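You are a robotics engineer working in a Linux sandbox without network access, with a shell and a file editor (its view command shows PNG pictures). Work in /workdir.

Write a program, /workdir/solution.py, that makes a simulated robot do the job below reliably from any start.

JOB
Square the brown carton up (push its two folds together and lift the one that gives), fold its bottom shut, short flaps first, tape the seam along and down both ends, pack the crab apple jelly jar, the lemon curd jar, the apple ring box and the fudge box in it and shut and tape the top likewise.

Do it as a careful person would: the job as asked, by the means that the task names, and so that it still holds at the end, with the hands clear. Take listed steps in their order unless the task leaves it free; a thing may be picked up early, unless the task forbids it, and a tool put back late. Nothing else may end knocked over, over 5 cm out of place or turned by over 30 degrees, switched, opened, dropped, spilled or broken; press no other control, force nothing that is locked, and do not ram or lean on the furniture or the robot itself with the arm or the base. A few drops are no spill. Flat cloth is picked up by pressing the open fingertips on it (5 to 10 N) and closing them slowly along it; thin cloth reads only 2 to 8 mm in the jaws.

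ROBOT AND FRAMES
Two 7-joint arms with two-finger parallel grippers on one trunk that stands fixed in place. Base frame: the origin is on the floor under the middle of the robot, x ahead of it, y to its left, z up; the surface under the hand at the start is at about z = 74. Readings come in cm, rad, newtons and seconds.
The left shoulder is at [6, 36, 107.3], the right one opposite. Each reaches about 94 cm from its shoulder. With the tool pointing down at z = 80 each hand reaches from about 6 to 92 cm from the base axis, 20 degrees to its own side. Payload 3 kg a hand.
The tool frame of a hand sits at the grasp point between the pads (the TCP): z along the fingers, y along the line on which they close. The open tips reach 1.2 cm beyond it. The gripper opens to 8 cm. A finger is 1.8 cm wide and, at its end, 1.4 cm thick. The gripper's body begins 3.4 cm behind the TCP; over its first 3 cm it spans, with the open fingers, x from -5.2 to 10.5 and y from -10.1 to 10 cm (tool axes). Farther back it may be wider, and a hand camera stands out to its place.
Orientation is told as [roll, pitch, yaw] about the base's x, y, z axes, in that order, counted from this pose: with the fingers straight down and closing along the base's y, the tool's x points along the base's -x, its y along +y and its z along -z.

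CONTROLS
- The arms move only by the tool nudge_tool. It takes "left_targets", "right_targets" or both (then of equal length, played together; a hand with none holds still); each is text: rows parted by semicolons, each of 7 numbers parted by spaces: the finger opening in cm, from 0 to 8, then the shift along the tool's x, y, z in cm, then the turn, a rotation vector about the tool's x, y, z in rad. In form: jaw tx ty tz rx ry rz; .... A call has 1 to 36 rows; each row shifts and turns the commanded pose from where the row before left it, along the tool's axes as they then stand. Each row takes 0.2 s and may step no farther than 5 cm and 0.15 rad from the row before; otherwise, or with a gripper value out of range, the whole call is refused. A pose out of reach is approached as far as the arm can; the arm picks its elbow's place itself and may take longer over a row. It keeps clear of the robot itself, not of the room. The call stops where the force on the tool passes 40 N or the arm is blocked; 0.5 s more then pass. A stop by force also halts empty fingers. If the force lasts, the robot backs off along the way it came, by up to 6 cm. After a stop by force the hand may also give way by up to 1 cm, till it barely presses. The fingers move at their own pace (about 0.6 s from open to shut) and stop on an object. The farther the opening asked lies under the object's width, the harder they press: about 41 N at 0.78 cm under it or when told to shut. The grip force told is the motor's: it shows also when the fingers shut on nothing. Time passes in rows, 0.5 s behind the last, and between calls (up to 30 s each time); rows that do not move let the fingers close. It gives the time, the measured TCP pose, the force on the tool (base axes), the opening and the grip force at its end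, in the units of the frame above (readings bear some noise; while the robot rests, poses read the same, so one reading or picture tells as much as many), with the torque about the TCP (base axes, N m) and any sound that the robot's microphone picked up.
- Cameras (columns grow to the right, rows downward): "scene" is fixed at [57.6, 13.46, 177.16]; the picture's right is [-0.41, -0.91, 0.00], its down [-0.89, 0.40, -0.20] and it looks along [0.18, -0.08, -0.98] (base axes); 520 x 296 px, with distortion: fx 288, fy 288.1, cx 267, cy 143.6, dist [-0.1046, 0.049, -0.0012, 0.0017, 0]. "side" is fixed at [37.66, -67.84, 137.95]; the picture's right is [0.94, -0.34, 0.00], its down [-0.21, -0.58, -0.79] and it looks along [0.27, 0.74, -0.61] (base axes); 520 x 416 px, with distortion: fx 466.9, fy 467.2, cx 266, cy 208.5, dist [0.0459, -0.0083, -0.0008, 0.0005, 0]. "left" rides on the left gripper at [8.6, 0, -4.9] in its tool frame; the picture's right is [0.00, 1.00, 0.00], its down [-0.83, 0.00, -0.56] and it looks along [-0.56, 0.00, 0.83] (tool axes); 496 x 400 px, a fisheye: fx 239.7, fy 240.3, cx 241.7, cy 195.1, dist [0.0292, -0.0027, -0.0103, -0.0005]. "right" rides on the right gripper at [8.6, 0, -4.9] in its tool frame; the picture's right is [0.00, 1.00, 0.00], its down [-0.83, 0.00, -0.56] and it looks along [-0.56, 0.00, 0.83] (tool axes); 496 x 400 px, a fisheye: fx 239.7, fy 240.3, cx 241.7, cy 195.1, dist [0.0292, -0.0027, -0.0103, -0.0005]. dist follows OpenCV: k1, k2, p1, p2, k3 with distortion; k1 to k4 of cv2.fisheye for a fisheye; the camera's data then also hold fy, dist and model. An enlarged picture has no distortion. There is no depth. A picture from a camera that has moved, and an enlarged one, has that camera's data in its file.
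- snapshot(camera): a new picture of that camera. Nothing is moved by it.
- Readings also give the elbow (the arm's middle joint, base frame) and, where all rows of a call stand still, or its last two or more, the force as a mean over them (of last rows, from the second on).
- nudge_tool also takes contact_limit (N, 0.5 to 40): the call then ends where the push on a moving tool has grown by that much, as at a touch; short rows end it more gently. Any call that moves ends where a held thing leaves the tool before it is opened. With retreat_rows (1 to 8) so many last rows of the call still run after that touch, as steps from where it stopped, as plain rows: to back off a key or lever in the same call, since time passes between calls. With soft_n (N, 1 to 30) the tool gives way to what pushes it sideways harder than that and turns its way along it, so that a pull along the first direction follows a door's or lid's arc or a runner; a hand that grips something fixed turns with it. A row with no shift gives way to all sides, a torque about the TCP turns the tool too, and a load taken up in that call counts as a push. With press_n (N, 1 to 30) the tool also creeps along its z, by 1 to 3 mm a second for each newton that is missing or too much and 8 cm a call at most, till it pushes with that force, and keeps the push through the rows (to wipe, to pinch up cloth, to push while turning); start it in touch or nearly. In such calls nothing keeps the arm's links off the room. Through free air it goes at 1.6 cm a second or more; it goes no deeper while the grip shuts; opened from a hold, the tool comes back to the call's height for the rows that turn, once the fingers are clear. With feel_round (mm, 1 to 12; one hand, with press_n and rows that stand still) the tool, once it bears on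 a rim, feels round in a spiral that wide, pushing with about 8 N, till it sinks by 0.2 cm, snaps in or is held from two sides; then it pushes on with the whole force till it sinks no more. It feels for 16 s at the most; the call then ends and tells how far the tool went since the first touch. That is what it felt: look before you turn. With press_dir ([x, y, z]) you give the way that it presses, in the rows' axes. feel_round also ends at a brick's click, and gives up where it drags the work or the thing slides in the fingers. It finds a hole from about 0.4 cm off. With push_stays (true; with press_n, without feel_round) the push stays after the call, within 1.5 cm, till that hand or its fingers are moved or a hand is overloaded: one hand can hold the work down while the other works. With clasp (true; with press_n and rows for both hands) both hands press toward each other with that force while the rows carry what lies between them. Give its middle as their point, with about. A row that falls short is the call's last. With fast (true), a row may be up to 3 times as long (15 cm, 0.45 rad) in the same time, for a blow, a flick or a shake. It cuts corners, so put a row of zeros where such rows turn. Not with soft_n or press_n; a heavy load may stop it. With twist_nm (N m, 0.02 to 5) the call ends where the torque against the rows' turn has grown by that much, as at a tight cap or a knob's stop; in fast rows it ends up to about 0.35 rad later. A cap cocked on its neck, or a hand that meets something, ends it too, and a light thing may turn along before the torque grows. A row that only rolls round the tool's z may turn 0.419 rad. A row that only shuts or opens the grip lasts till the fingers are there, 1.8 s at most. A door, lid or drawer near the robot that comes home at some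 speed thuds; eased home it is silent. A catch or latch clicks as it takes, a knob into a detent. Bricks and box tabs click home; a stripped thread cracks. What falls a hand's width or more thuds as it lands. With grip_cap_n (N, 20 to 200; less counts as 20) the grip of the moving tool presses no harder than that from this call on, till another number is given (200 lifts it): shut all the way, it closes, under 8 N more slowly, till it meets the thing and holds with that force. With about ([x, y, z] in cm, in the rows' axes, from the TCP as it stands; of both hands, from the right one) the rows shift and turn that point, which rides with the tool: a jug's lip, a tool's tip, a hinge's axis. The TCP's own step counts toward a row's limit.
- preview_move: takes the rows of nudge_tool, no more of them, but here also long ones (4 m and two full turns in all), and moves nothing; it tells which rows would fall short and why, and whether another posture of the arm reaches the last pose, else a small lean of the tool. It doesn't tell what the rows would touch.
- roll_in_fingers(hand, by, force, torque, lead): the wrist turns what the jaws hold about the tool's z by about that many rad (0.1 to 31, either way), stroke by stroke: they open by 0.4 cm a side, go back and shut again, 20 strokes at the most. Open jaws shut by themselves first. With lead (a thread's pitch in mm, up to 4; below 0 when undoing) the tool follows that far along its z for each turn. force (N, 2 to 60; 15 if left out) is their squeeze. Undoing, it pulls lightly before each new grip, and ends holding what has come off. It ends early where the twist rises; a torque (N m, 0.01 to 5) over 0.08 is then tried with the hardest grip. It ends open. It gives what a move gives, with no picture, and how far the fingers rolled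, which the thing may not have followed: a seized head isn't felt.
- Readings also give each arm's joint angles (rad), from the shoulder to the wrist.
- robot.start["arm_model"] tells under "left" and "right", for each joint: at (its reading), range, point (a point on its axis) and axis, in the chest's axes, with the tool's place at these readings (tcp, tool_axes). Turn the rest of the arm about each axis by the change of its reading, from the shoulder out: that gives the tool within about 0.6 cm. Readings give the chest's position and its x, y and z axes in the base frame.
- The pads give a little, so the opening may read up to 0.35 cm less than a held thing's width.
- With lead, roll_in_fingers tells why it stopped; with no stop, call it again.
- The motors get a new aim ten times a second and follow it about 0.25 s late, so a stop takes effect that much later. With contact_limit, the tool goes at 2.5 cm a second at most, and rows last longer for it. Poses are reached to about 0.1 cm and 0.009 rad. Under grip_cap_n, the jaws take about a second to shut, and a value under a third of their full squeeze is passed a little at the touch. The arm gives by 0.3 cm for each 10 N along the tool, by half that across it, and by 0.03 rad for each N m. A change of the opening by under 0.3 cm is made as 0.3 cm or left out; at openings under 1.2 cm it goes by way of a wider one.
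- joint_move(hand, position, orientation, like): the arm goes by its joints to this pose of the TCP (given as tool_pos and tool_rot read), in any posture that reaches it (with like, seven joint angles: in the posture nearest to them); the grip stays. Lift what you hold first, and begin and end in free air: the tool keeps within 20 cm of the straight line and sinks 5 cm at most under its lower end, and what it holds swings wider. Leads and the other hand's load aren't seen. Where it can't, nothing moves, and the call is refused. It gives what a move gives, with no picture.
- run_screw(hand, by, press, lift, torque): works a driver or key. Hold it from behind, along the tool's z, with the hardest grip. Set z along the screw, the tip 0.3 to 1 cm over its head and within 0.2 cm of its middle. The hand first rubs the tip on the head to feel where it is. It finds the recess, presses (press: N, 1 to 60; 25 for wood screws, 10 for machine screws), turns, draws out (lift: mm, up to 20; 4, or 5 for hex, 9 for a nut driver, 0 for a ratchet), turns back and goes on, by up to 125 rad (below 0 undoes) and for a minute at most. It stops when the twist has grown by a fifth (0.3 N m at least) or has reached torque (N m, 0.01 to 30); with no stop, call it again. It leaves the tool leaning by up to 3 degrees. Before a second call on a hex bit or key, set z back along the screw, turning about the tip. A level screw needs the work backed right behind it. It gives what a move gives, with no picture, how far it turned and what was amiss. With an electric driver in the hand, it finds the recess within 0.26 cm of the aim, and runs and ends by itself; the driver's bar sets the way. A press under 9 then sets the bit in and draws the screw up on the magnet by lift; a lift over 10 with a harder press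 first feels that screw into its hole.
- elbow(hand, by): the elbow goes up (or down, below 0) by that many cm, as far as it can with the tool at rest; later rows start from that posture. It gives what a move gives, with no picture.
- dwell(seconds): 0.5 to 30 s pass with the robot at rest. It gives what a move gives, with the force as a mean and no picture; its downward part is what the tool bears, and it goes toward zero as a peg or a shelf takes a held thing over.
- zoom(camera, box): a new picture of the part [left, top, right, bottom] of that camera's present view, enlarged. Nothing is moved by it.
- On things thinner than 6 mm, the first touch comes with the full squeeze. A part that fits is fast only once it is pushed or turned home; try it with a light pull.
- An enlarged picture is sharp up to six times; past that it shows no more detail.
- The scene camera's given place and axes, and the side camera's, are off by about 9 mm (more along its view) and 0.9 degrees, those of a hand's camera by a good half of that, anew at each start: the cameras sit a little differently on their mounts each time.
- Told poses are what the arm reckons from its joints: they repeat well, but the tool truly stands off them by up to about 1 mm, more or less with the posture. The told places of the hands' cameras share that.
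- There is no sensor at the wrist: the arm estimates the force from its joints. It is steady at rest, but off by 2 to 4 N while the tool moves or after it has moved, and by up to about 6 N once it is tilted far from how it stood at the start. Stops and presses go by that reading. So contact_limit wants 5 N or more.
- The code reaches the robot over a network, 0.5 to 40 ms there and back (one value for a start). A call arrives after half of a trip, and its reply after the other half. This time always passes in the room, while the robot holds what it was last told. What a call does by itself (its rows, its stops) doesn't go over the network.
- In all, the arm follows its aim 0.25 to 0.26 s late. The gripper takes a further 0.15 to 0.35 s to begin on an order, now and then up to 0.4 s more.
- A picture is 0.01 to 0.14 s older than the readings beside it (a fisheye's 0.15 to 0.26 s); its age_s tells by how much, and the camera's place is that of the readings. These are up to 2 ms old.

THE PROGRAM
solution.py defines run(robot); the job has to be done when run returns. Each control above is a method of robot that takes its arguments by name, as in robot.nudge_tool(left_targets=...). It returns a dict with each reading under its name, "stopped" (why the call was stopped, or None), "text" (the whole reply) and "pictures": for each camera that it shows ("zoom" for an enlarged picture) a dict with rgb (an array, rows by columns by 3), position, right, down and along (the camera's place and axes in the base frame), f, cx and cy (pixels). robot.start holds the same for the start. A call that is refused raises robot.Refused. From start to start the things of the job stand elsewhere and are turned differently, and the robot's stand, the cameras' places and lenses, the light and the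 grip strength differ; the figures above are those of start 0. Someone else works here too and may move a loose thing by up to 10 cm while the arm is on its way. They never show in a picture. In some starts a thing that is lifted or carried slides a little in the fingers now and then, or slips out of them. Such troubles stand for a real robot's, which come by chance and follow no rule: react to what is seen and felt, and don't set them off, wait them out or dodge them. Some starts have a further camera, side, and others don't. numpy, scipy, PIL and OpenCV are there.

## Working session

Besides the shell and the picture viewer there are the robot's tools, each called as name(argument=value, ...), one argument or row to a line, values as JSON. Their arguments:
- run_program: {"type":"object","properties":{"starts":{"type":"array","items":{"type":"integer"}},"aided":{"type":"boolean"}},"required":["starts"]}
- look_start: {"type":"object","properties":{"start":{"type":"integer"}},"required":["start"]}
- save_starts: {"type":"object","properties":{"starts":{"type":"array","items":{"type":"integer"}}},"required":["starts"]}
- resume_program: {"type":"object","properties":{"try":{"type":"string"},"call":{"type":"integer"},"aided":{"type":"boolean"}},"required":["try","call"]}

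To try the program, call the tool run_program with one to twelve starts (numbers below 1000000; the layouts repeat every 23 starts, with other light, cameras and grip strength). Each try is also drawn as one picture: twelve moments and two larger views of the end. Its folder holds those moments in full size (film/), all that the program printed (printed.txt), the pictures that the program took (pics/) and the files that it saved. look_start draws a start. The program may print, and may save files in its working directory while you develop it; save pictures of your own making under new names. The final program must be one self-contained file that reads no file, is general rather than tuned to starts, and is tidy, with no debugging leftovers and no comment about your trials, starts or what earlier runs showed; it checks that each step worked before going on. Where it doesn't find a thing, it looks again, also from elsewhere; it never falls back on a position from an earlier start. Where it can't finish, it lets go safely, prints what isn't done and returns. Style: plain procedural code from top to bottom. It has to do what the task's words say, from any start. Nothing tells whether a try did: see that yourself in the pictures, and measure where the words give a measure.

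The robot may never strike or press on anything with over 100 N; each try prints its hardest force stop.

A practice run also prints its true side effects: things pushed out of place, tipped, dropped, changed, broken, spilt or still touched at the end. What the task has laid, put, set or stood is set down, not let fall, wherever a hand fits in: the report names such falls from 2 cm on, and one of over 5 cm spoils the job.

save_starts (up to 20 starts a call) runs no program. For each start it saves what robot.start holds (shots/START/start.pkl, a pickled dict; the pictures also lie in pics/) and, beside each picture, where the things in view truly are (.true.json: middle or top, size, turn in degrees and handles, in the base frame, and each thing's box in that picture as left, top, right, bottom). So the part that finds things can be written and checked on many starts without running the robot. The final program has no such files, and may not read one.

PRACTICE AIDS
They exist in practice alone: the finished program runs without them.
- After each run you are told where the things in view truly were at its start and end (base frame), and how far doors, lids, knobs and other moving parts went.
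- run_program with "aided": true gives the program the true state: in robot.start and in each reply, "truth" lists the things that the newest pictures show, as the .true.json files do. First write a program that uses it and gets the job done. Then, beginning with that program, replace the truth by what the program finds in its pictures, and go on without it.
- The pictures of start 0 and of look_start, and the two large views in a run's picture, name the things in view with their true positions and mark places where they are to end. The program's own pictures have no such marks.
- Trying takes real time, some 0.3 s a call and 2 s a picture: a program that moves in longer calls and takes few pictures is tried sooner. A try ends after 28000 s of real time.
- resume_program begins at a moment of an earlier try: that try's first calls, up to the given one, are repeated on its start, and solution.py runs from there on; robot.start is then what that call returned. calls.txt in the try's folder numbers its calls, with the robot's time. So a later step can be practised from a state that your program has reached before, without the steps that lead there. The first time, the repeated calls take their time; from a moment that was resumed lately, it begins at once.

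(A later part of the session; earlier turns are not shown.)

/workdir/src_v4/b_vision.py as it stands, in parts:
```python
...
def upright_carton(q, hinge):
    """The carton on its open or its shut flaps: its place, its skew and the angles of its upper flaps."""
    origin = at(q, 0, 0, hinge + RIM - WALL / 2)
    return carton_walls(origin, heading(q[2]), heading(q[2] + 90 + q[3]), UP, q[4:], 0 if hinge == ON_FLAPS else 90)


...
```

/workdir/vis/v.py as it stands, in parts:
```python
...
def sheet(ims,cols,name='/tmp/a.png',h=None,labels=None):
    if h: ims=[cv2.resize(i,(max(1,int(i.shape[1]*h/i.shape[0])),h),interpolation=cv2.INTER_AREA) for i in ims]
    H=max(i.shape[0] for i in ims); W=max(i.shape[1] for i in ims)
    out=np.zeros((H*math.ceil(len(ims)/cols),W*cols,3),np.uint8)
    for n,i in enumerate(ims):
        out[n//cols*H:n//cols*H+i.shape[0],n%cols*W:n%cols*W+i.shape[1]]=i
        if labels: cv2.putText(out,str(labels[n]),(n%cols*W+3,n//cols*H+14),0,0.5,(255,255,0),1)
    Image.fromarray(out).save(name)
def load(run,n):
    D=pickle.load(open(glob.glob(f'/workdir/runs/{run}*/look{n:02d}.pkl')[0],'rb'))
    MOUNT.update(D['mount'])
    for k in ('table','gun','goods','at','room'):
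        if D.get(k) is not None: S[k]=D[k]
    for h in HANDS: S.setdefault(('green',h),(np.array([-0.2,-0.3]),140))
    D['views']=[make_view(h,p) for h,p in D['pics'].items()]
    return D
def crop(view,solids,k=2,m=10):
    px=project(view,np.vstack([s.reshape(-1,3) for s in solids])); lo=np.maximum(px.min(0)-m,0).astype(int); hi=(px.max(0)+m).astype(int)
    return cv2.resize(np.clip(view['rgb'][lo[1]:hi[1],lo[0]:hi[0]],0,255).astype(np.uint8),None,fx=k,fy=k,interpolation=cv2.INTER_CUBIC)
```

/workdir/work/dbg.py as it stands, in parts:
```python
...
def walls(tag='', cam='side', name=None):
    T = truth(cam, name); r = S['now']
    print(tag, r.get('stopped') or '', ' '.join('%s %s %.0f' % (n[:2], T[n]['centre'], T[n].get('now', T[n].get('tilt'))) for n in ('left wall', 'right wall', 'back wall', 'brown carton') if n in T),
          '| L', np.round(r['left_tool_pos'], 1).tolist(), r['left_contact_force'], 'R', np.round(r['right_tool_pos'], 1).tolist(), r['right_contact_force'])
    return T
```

```bash
cd /workdir
grep -E '^(touch|tack|steady|near|corner|far|cut|tape|  stopped|Trouble)' runs/080_start140/log.txt | cut -c1-150 | head -44; echo; grep -E '^(touch|corner|far|cut|tape|  stopped|Trouble)' runs/080_start146/log.txt | cut -c1-130 | head -44
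```

```text
touch [18.47296508 -3.35       -0.35      ] t374 l F[2, 0, 5] d[0.01, 0.07, 0.51] g2.20 r F[-2, 0, 6] d[0.14, 0.1, 0.28] g4.42  rip
tack t377 l F[2, 0, 3] d[-0.03, 0.06, 0.34] g2.20 r F[-2, 1, 6] d[0.14, 0.11, 0.28] g4.44  rip, rip
steady t386 l F[2, -1, -4] d[-0.06, -0.01, 0.22] g2.20 r F[-3, 0, 8] d[0.15, 0.02, 0.59] g7.99 
near wall F [-2, 0, -4] d [-0.29, -0.03, 0.16] M [-6, 61, -18] g2.25  
corner F [3, 0, -3] d [-0.3, -0.1, 0.14] M [-12, -41, -7] g2.27   rip, rip rip, rip, rip, rip rip, rip, rip
far 2.0 F [5, 0, -3] d [-0.13, -0.14, 0.14] M [-23, -54, 3] g2.48  
cut F [5, 0, -3] d [-0.14, -0.03, 0.19] M [-24, -13, 6] g2.44   snap
tape 0.71 [0.01 0.01]
steady t500 l F[2, 1, -4] d[-0.08, -0.11, -0.09] g2.20 r F[-2, 0, 10] d[0.06, 0.02, 0.59] g7.92 
near wall F [-2, -1, -3] d [-0.29, 0.03, -0.11] M [11, 43, -22] g2.27  
corner F [1, -2, -3] d [-0.3, -0.14, -0.02] M [19, -50, -17] g2.27   rip, rip rip, rip, rip, rip rip, rip, rip
far 2.0 F [5, 0, -4] d [-0.09, -0.1, 0.04] M [9, -55, -1] g2.46  
cut F [5, -1, -2] d [-0.17, -0.07, 0.04] M [6, -21, 9] g2.44   snap
tape 0.72 [0.02 0.01]
steady t610 l F[2, 2, -5] d[0.0, -0.06, -0.07] g2.20 r F[-5, -2, 11] d[0.09, 0.07, 0.6] g7.92 
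near wall F [-3, 1, -4] d [-0.21, -0.07, -0.24] M [-8, 58, -16] g2.25  
corner F [2, -1, -5] d [-0.25, -0.16, -0.14] M [22, -55, -7] g2.27   rip, rip rip, rip, rip, rip rip, rip, rip
far 2.0 F [6, -1, -4] d [0.04, -0.06, -0.04] M [12, -61, 14] g2.44  
cut F [6, -1, -3] d [-0.01, -0.09, -0.04] M [13, -24, 7] g2.39   snap
tape 0.68 [0.02 0.01]
steady t720 l F[3, 1, -3] d[0.07, 0.01, -0.15] g2.20 r F[-1, -1, 9] d[0.04, 0.01, 0.4] g7.98 
near wall F [-2, -1, -3] d [-0.13, -0.04, -0.12] M [2, 63, -10] g2.25  
corner F [2, 0, -3] d [-0.15, -0.07, -0.12] M [15, -28, 8] g2.28   rip, rip rip, rip, rip, rip rip, rip, rip
far 2.3 F [5, -1, -3] d [0.08, 0.05, -0.19] M [0, -41, 13] g2.46  
cut F [5, -2, -2] d [0.03, -0.01, -0.01] M [7, -27, 25] g2.44   snap
tape 0.69 [0.02 0.01]
steady t830 l F[2, 1, -4] d[-0.15, -0.13, -0.11] g2.20 r F[-5, 0, 12] d[0.04, 0.04, 0.57] g7.98 
near wall F [-1, 0, -4] d [-0.45, 0.17, -0.08] M [9, 54, -28] g2.23  
corner F [3, 0, -2] d [-0.38, -0.14, -0.07] M [19, -50, -19] g2.30   rip, rip rip, rip, rip, rip rip, rip, rip
far 2.9 F [6, -2, -4] d [-0.22, -0.08, -0.06] M [6, -49, -13] g2.53  
cut F [9, -1, -1] d [-0.18, -0.01, 0.1] M [-5, -52, -2] g2.52   snap
tape 0.69 [0.02 0.02]
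steady t940 l F[3, 1, -6] d[0.0, -0.01, -0.04] g2.20 r F[-4, 1, 8] d[0.08, -0.01, 0.37] g7.99 
  stopped t942 stopped in row 7 (right hand): the arm was blocked (hand on something outside); the commanded pose is now the measured one
Trouble: a move did not finish: stopped in row 7 (right hand): the arm was blocked (hand on something outside); the commanded pose is now the measured
tape 0.7 [0.01 0.02]

touch [18.60118075 -3.35       -0.35      ] t366 l F[1, 0, 4] d[0.1, 0.02, 0.22] g2.20 r F[0, 1, 7] d[0.13, 0.09, 0.32] g4.40  rip
corner F [0, 0, -3] d [-0.16, -0.2, -0.02] M [11, -34, -1] g2.29   rip, rip, rip rip, rip, rip, rip rip, rip, rip, rip
far 2.6 F [3, -1, -4] d [0.05, -0.13, -0.01] M [21, -64, 13] g2.45   rip rip
cut F [3, -1, -4] d [-0.0, -0.1, 0.07] M [-3, -23, 11] g2.45   snap
tape 0.77 [0.2  0.03]
corner F [2, 0, -5] d [-0.21, -0.01, 0.12] M [-2, -58, 21] g2.26   rip rip, rip, rip rip, rip, rip, rip rip, rip, rip, rip
far 1.7 F [5, -1, -3] d [0.07, 0.09, 0.19] M [-6, -66, 22] g2.45   rip rip
cut F [2, 0, -3] d [-0.08, 0.01, 0.19] M [-13, -27, 29] g2.42   snap
tape 0.78 [0.22 0.95]
  stopped t710 stopped in row 5 (left hand): the held thing left the tool; the commanded pose is now the measured one
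Trouble: a move did not finish: stopped in row 5 (left hand): the held thing left the tool; the commanded pose is now the measured
  stopped t747 stopped in row 2 (left hand): the force on the tool changed by as much as was asked; the commanded pose now lies on
Trouble: a hand met something on its way
  stopped t799 stopped in row 4 (left hand): the force on the tool changed by as much as was asked; the commanded pose now lies on
Trouble: the crab apple jelly jar did not come down where it should
  stopped t853 stopped in row 4 (left hand): the held thing left the tool; the commanded pose is now the measured one
Trouble: a move did not finish: stopped in row 4 (left hand): the held thing left the tool; the commanded pose is now the measured
touch [18.34204866 -3.35       -0.35      ] t1208 l F[2, 0, 5] d[-0.03, 0.09, 0.4] g2.20 r F[0, 2, 7] d[0.08, 0.03, 0.12] g4.43  r
corner F [1, -1, -5] d [-0.12, 0.03, 0.12] M [-16, -41, -4] g2.26   snap, rip, rip rip, rip, rip, rip rip, rip, rip, rip
far 1.7 F [4, -2, -4] d [0.09, 0.03, 0.08] M [3, -63, 20] g2.45   rip rip, snap, rip
cut F [4, 1, -4] d [-0.09, -0.0, 0.27] M [-12, -41, 10] g2.45   snap
corner F [3, 1, -5] d [-0.26, -0.03, -0.03] M [-1, -34, -10] g2.29   snap, rip, rip rip, rip, rip, rip rip, rip, rip, rip
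far 2.6 F [5, 0, -5] d [0.01, 0.03, -0.06] M [5, -61, 8] g2.51   rip rip, snap, rip
cut F [7, -2, -3] d [0.05, 0.0, 0.07] M [-4, -39, 9] g2.51   snap
corner F [0, 0, -5] d [-0.25, -0.13, -0.13] M [4, -43, -6] g2.29   snap, rip, rip rip, rip, rip rip, rip, rip, rip
far 2.6 F [5, -1, -5] d [0.05, -0.04, -0.12] M [20, -55, 13] g2.51   rip rip, snap, rip
cut F [5, -1, -3] d [0.02, 0.0, 0.18] M [-2, -41, 15] g2.51   rip, snap
  stopped t1559 stopped in row 6 (right hand): the arm was blocked (hand on something outside); the commanded pose is now the meas
Trouble: a move did not finish: stopped in row 6 (right hand): the arm was blocked (hand on something outside); the commanded pose
corner F [1, -2, -4] d [-0.26, -0.07, -0.26] M [35, -30, -8] g2.29   snap, rip, rip rip, rip, rip, rip rip, rip, rip
far 2.6 F [5, -1, -5] d [-0.1, -0.06, -0.21] M [24, -58, -5] g2.51   rip snap, rip
cut F [8, -1, -4] d [0.03, 0.03, -0.08] M [9, -51, -2] g2.51   snap
corner F [2, 1, -4] d [-0.2, -0.02, 0.1] M [4, -23, -4] g2.29   snap, rip, rip rip, rip, rip, rip rip, rip, rip
far 2.6 F [4, -1, -4] d [-0.1, -0.03, 0.06] M [-2, -60, 5] g2.51   rip, rip rip, snap, rip
cut F [4, -1, -4] d [-0.09, -0.02, 0.22] M [-7, -28, 10] g2.51   snap
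```

```bash
cd /workdir; grep -E '^(look .* upright|tape )' runs/080_start140/log.txt | cut -c1-110 | sed -n '5,10p'; grep -E '^(look .* upright|tape )' runs/080_start146/log.txt | cut -c1-100 | sed -n '5,9p;$p'; for s in 135 136 137 138 139 141 142 143 144 145; do echo $s $(grep '^tape ' runs/080_start$s/log.txt | tr '\n' ' '); done; cat > vis/t31.py <<'E'
from v import *
ims=[];labs=[]
for a in sys.argv[1:]:
    run,n=a.split(':'); D=load(run,int(n)); q,h=D['found'],D['hinge']
    for v in D['views']:
        ims.append(crop(v,upright_carton(q,h),k=2)); labs.append(a)
sheet(ims,4,h=300,labels=labs)
E
```

```text
look 17 t465 upright [67.6, -0.9, 36.0, -2.4, 89.1, 88.4, 89.7, 87.1] err [0.1, 0.0, -0.1, 0.0, -0.8, -1.8, -0
tape 0.71 [0.01 0.01]
look 20 t574 upright [67.5, -0.9, 35.9, -2.5, 88.1, 87.4, 89.5, 86.6] err [0.1, 0.0, -0.2, 0.0, -1.8, -2.8, -0
tape 0.72 [0.02 0.01]
look 23 t686 upright [67.6, -0.8, 35.8, -2.5, 87.0, 87.2, 89.4, 86.4] err [0.1, 0.1, -0.2, -0.0, -2.9, -2.9, -
tape 0.68 [0.02 0.01]
look 17 t454 upright [67.5, -0.8, 35.3, -2.8, 89.2, 87.5, 89.6, 86.5] err [0.0, -0.1, -0.3, -0.4, -0
tape 0.77 [0.2  0.03]
look 20 t562 upright [67.6, -0.9, 35.1, -2.7, 88.3, 87.2, 89.2, 86.1] err [-0.0, -0.1, -0.5, -0.2, -
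tape 0.78 [0.22 0.95]
look 21 t578 upright [67.1, -10.9, 88.5, -2.1, 87.5, 87.0, 89.1, 86.3] err [-0.0, -0.1, -0.3, 0.5, -
look 81 t1818 upright [68.4, -0.7, 39.2, 2.3, 89.6, 88.3, 90.1, 89.0] err [-0.0, -0.1, -0.0, 0.0, -0
135 tape 0.74 [0.2 0.91] tape 0.75 [0.15 0.78]
136 tape 0.74 [0.21 0.87] tape 0.73 [0.2 0.67]
137 tape 0.73 [0.21 0.91] tape 0.74 [0.21 0.69]
138 tape 0.76 [0.21 0.88] tape 0.72 [0.23 0.65]
139 tape 0.73 [0.2 0.83] tape 0.68 [0.18 0.78]
141 tape 0.71 [0.21 0.88] tape 0.71 [0.22 0.69]
142 tape 0.71 [0.19 0.9 ] tape 0.71 [0.19 0.66]
143 tape 0.72 [0.2 0.84] tape 0.71 [0.19 0.72]
144 tape 0.75 [0.22 0.92] tape 0.77 [0.24 0.66]
145 tape 0.71 [0.23 0.93] tape 0.72 [0.23 0.69]
```

```bash
cd /workdir/vis; python3 t31.py 080_start140:17 080_start140:23 080_start146:17 080_start146:20 080_start146:81 080_start138:16 2>&1 | tail -3; grep -E '^(near|corner|far|cut)' ../runs/080_start138/log.txt | cut -c1-150; grep -E '^(near|corner|far|cut)' ../runs/080_start135/log.txt | cut -c1-150
```

```text
near wall F [-7, 1, -5] d [-0.48, -0.03, -0.13] M [21, 97, -29] g2.21  
corner F [4, 0, -5] d [-0.19, -0.12, -0.2] M [31, -70, -24] g2.24   rip rip, rip, rip, rip rip, rip, rip, rip rip, rip, rip, rip
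far 0.9 F [7, -1, -4] d [-0.03, -0.07, -0.16] M [19, -112, -9] g2.32   rip, rip rip
cut F [4, -1, -7] d [-0.21, -0.16, -0.09] M [1, -49, -18] g2.32   snap
near wall F [-5, 2, -7] d [-0.41, -0.01, 0.03] M [-15, 83, -11] g2.21   rip
corner F [3, 0, -4] d [-0.07, 0.09, -0.0] M [10, -81, 4] g2.24   snap, rip rip, rip, rip, rip rip, rip, rip, rip rip, rip, rip, rip rip
far 0.9 F [7, 1, -5] d [0.13, 0.1, -0.15] M [26, -124, 21] g2.35   rip rip, snap, rip
cut F [6, 0, -5] d [-0.04, -0.03, 0.08] M [3, -68, 10] g2.35   snap
near wall F [-7, 1, -2] d [-0.18, -0.11, -0.23] M [13, 63, 0] g2.25  
corner F [-3, -1, -2] d [-0.08, -0.15, -0.18] M [22, -68, 15] g2.25   rip rip, rip, rip rip, rip, rip, rip rip, rip, rip
far 1.7 F [3, -2, 1] d [0.19, 0.03, -0.09] M [15, -92, 20] g2.37   rip rip
cut F [0, -2, 0] d [0.02, -0.1, 0.0] M [10, -61, -1] g2.34   snap
near wall F [-8, -1, 0] d [-0.48, 0.04, 0.08] M [-22, 84, -8] g2.22   rip
corner F [1, -2, 0] d [-0.31, 0.0, -0.07] M [10, -81, 7] g2.28   snap, rip rip, rip, rip rip, rip, rip, rip rip, rip, rip, rip rip
far 2.6 F [4, -1, 1] d [-0.08, 0.01, -0.04] M [11, -98, 4] g2.52   rip, rip snap, rip
cut F [4, -1, 3] d [0.04, 0.08, 0.18] M [-16, -74, 4] g2.52   snap
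```

View /tmp/a.png

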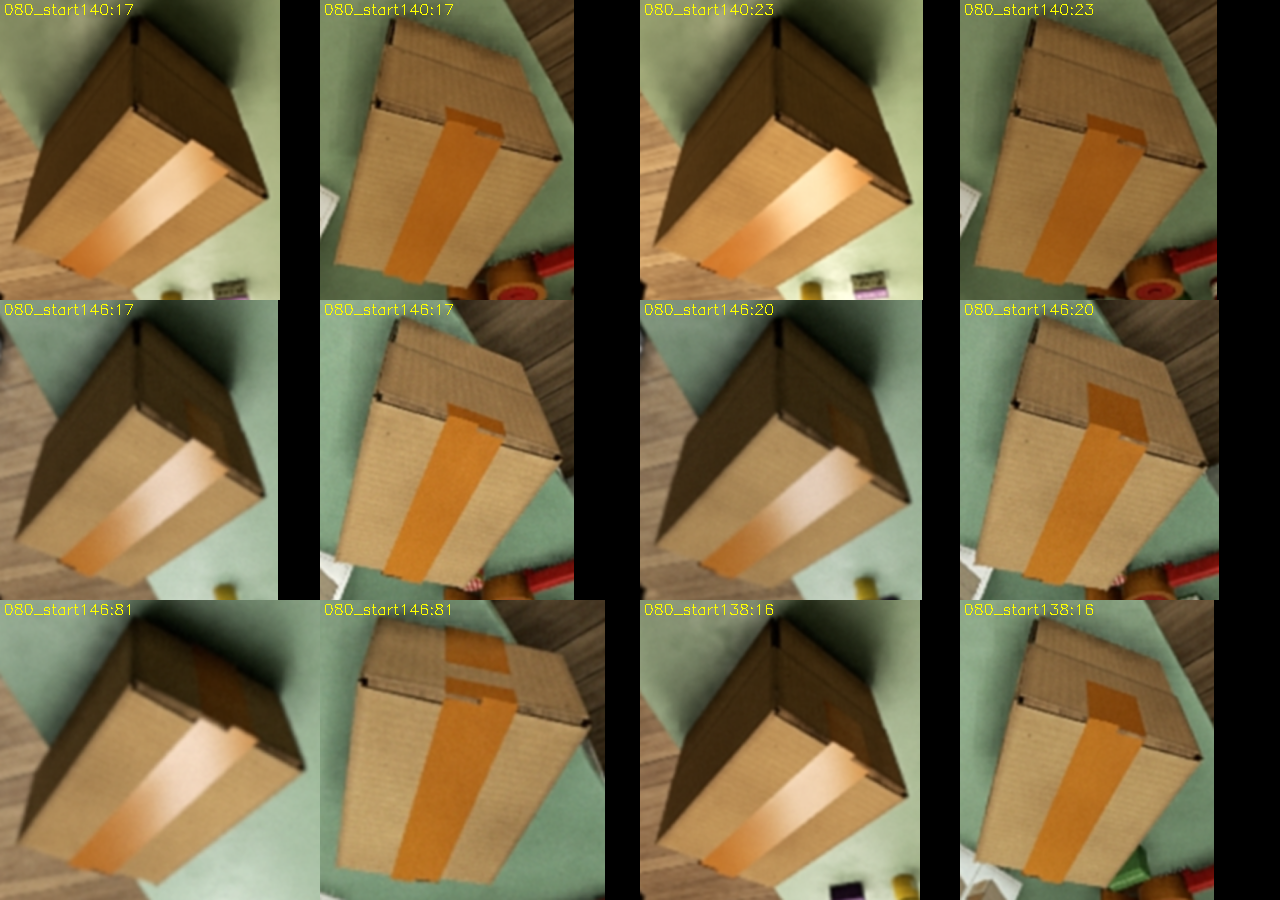

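```bash
cd /workdir
for d in runs/069_* runs/072_* runs/080_*; do echo $(basename $d) G=$(grep -m1 ' tack<' $d/joints.txt | grep -o 'g2[^ ]*' | head -1) $(grep -E '^(near wall|far )' $d/log.txt | head -4 | sed -E 's/.*M \[[-0-9]+, ([-0-9]+), .*g([0-9.]+).*/\1:\2/' | tr '\n' ' ') $(grep '^tape ' $d/log.txt | head -2 | cut -c10- | tr '\n' ' '); done | sort -t/ -k2 -n; grep -m3 'lay_strip' runs/080_start140/joints.txt | cut -c1-10; grep -E 'lay_strip' runs/080_start138/joints.txt | cut -c1-115 | grep -v bear_down | tail -11; cat vis/dry.py | head -70
```

```text
069_start121 G=
069_start125 G=
080_start140 G=g2.20/20 61:2.25 -54:2.48 43:2.27 -55:2.46 [0.01 0.01] [0.02 0.01]
080_start145 G=g2.21/22 72:2.24 -69:2.37 92:2.24 -79:2.43 [0.23 0.93] [0.23 0.69]
080_start146 G=g2.20/22 78:2.23 -64:2.45 52:2.23 -66:2.45 [0.2 0.03] [0.22 0.95]
072_start129 G=g2.21/23 66:2.23 -96:2.41 85:2.21 -83:2.48 [0.22 0.89] [0.2 0.67]
072_start131 G=g2.20/23 69:2.24 -89:2.43 73:2.24 -89:2.47 [0.2 0.91] [0.19 0.62]
080_start143 G=g2.21/23 89:2.23 -70:2.43 88:2.22 -81:2.44 [0.2 0.84] [0.19 0.72]
080_start135 G=g2.22/25 63:2.25 -92:2.37 84:2.22 -98:2.52 [0.2 0.91] [0.15 0.78]
069_start128 G=g2.22/28 95:2.22 -96:2.37 72:2.22 -114:2.46 [0.21 0.92] [0.18 0.62]
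072_start130 G=g2.21/28 108:2.21 -91:2.38 107:2.23 -106:2.33 [0.23 0.9 ] [0.18 0.69]
080_start142 G=g2.21/28 93:2.21 -118:2.37 80:2.23 -127:2.42 [0.19 0.9 ] [0.19 0.66]
080_start141 G=g2.21/29 82:2.23 -92:2.31 87:2.21 -103:2.44 [0.21 0.88] [0.22 0.69]
069_start126 G=g2.18/31 87:2.21 -101:2.33 105:2.21 -117:2.38 [0.19 0.9 ] [0.18 0.86]
080_start137 G=g2.19/31 104:2.21 -114:2.30 105:2.21 -137:2.31 [0.21 0.91] [0.21 0.69]
080_start138 G=g2.21/31 97:2.21 -112:2.32 83:2.21 -124:2.35 [0.21 0.88] [0.23 0.65]
069_start124 G=g2.20/35 113:2.20 -113:2.24 103:2.20 -134:2.28 [0.21 0.91] [0.19 0.66]
069_start123 G=g2.19/36 76:2.19 -134:2.31 92:2.21 -159:2.31 [0.21 0.9 ] [0.18 0.81]
069_start122 G=g2.20/38 98:2.20 -133:2.24 123:2.20 -125:2.27 [0.22 0.92] [0.28 0.67]
072_start132 G=g2.19/39 108:2.21 -125:2.24 115:2.21 -139:2.26 [0.21 0.82] [0.17 0.77]
080_start136 G=g2.18/39 123:2.21 -108:2.21 99:2.21 -164:2.23 [0.21 0.87] [0.2 0.67]
069_start127 G=g2.20/40 99:2.20 -148:2.20 119:2.20 -149:2.24 [0.19 0.91] [0.15 0.85]
080_start144 G=g2.19/40 124:2.21 -117:2.24 115:2.21 -151:2.27 [0.22 0.92] [0.24 0.66]
072_start133 G=g2.21/41 99:2.21 -129:2.23 91:2.21 -165:2.26 [0.21 0.85] [0.22 0.67]
072_start134 G=g2.20/41 94:2.20 -134:2.27 97:2.20 -140:2.27 [0.21 0.91] [0.24 0.68]
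080_start139 G=g2.18/44 107:2.20 -139:2.20 121:2.20 -156:2.22 [0.2 0.83] [0.18 0.78]
t384 trave
t386 bear_
t386 bear_
t921 lay_strip<tape<seal l [1.84, 0.76, -1.05, 1.95, 2.69, 0.32, -2.35] p[53.2, -13.0, 96.0] F[-4, -1, -6] g2.21/30
t922 roll<lay_strip<tape l [1.85, 0.73, -1.06, 1.95, 2.66, 0.3, -2.34] p[53.2, -13.0, 97.2] F[-3, -1, -6] g2.24/31 
t930 roll<lay_strip<tape l [1.08, 0.56, -0.8, 1.87, 1.96, 1.02, -1.36] p[69.2, 0.4, 101.5] F[0, 0, 0] g2.21/32 r [-
t938 roll<lay_strip<tape l [1.14, 0.61, -0.92, 1.8, 1.91, 0.89, -1.56] p[73.2, 3.8, 103.8] F[0, 1, 3] g2.21/31 r [-
t946 roll<lay_strip<tape l [1.06, 0.68, -0.91, 1.72, 1.92, 0.89, -1.65] p[76.8, 7.0, 103.0] F[2, 2, -3] g2.24/31 r 
t947 roll<lay_strip<tape l [0.93, 0.74, -0.87, 1.63, 1.89, 1.02, -1.5] p[79.0, 8.9, 102.6] F[2, 1, -4] g2.24/31 r [
t951 roll<lay_strip<tape l [0.41, 1.13, -0.66, 1.09, 1.98, 1.42, -0.96] p[86.9, 15.5, 94.4] F[4, 7, -5] g2.35/31 r 
t952 roll<lay_strip<tape l [0.4, 1.17, -0.64, 1.06, 1.99, 1.41, -0.97] p[86.9, 15.4, 92.2] F[4, 4, -5] g2.35/31 r [
t955 lay_strip<tape<seal l [0.63, 0.98, -0.75, 1.37, 1.97, 1.28, -1.25] p[83.7, 12.6, 95.5] F[4, 4, -5] g2.35/31 r 
t958 lay_strip<tape<seal l [0.58, 0.84, -0.86, 1.14, 1.81, 1.37, -0.91] p[85.9, 14.4, 115.5] F[0, 1, -6] g2.24/31 r
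t959 lay_strip<tape<seal l [0.58, 0.84, -0.86, 1.14, 1.81, 1.36, -0.91] p[85.9, 14.4, 115.5] F[1, 0, -6] g2.24/31 r
"""dry run of the steps with a kinematic stand-in for the robot"""
exec(open("/workdir/vis/v.py").read())
import inspect
exec(open('/workdir/work/kin.py').read().replace('from lib import *',''),globals())
def seg(a,b,c,d):
    t=np.linspace(0,1,15)[:,None]
    return np.linalg.norm((a+(b-a)*t)[:,None]-(c+(d-c)*t)[None],axis=2).min()
HS=np.array([[0.5,8,-5.6,3.5],[0.5,-8,-5.6,3.5],[2.3,0,-6.5,8.06],[7.96,0,-7,4.9],[3.17,1.97,-17.2,8.5]])
FS=np.array([[-10.7,2.1,2.3,8.67],[-0.6,5.5,0.1,7.5],[-22,0,2,7.5],[0,0,0,6]])
def arm_gap(Ka,Kb,a):
    c=Ka[0]+(HS[:,:3]*[1,1 if a=='left' else -1,1])@Ka[1].T
    u,sd=unit(Kb[2][4]-Kb[2][3]),Kb[3][5]
    sd=unit(sd-u*(sd@u)); w=np.cross(u,sd); sd=sd*(1 if a=='left' else -1)
    d=np.vstack([Kb[2][4]+FS[:,:3]@np.array([u,sd,w]),Kb[2][6]]); r=np.r_[FS[:,3],2.9]
    D=np.linalg.norm(c[:,None]-d[None],axis=2)-HS[:,3,None]-r[None]
    return round(float(D.min()),1),a[0]+'%d-%d'%np.unravel_index(D.argmin(),D.shape)
exec(open('/workdir/work/col.py').read())
class Fake:
    def __init__(s):
        s.q={h:_M[h]['at'].copy() for h in HANDS}; s.p={h:fk(h,s.q[h])[:2] for h in HANDS}; s.jaw={h:8.0 for h in HANDS}; s.t=0; s.log={}; s.held=None
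    def reply(s):
        r={'text':'','stopped':None,'time':s.t}
        for h in HANDS:
            r[h+'_tool_pos']=s.p[h][0]; r[h+'_tool_rot']=Rot.from_matrix(s.p[h][1]@DOWN).as_euler('xyz'); r[h+'_contact_force']=[0,0,0]
            r[h+'_finger_gap']=s.jaw[h] or s.held or 0; r[h+'_grip_force']=0; r[h+'_joint angles']=s.q[h]
        return r
    def dwell(s,seconds): s.t+=seconds; return s.reply()
    def nudge_tool(s,**k):
        st=[f for f in inspect.stack() if f.filename=='sol' and f.function not in('follow','go','both','travel','attempt','press','call','approach','<dictcomp>','<listcomp>')]
        tag=(st[0].function,st[0].lineno) if st else ('?',0)
        R={h:np.array([[float(x) for x in row.split()] for row in k[h+'_targets'].split(';')]) for h in HANDS if h+'_targets' in k}
        L=s.log.setdefault(tag,dict(err=0,m=9,j='',d=(99,''),reach=0,t=0))
        for i in range(len(next(iter(R.values())))):
            for h,rw in R.items():
                p,r=s.p[h]; s.jaw[h]=rw[i,0]; s.p[h]=(p+r@rw[i,1:4],r@Rot.from_rotvec(rw[i,4:]).as_matrix())
                s.q[h],e=ik(h,*s.p[h],s.q[h],it=25); L['err']=max(L['err'],e)
                m=margin(h,s.q[h])
                if m.min()<L['m']: L['m']=m.min(); L['j']=h[0]+str(m.argmin()+1)
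            K={h:fk(h,s.q[h]) for h in HANDS}
            for h in R: L['reach']=max(L['reach'],np.linalg.norm(K[h][2][4]-K[h][2][0]))
            for a,b in(HANDS,HANDS[::-1]):
                L['d']=min(L['d'],arm_gap(K[a],K[b],a))
            if np.linalg.norm(K['left'][0]-K['right'][0])<30: L['hh']=min(L.get('hh',(99,)),hands_gap(s.p['left'],s.p['right'],s.jaw['left'],s.jaw['right']))
            s.t+=0.2; L['t']+=0.2
        s.t+=0.5; return s.reply()
    def joint_move(s,hand,position,orientation,like):
        Q3[hand]=min(like[2],0.97); s.q[hand],e=ik(hand,*s.p[hand],like,it=25); s.t+=2; return s.reply()
    def brief(s,tag=''):
        G={}
        for (f,_),L in s.log.items():
            g=G.setdefault(f,dict(err=0,m=(9,''),d=(99,''),reach=0,hh=(99,)))
            g.update(err=max(g['err'],L['err']),m=min(g['m'],(round(float(L['m']),2),L['j'])),d=min(g['d'],L['d']),reach=max(g['reach'],L['reach']),hh=min(g['hh'],L.get('hh',(99,))))
        for f,g in G.items():
            if g['err']>0.15 or g['m'][0]<0.2 or g['d'][0]<4.5 or g['reach']>70.8 or g['hh'][0]<1.5: print(tag,f,'err %.1f reach %.1f'%(g['err'],g['reach']),g['m'],g['d'],g['hh'])
        s.log={}
    def show(s,every=False):
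        for tag,L in s.log.items():
            if every or L['err']>0.15 or L['m']<0.15 or L['d'][0]<3 or L['reach']>70.5 or L.get('hh',(99,))[0]<1.5:
                print('%-16s %4d err %.1f margin %.2f %s arm-arm %s reach %.1f t %.0f'%(*tag,L['err'],L['m'],L['j'],L['d'],L['reach'],L['t']),L.get('hh',''))
        s.log={}
def log(tag): pass
def glog(*a): pass
Fake.Refused=ZeroDivisionError
def bear_down(h,poses,n): go(h,poses[1])
def force(h): return np.array([0,10*SIDE[h],0.])
def look(*h): return []
def find_carton(views,q,hinge): return np.array(q,float),1.0
def find_gun(views): F.held=2.2; return S['at'][GUN]
def find_good(name,views): F.held=S['size'][name][1]; return S['at'][name]
def is_packed(*a): return True
```

```bash
cd /workdir; wc -l src/*.py
```

```text
  307 src/a_motion.py
  287 src/b2_find.py
  237 src/b_vision.py
  755 src/c_steps.py
  136 src/dbg.py
   34 src/main.py
   13 src/t1.py
   10 src/t10.py
   28 src/t11.py
    9 src/t12.py
   25 src/t13.py
   14 src/t2.py
   16 src/t3.py
   16 src/t4.py
   11 src/t5.py
   12 src/t6.py
   19 src/t7.py
   19 src/t8.py
   10 src/t9.py
 1958 total
```

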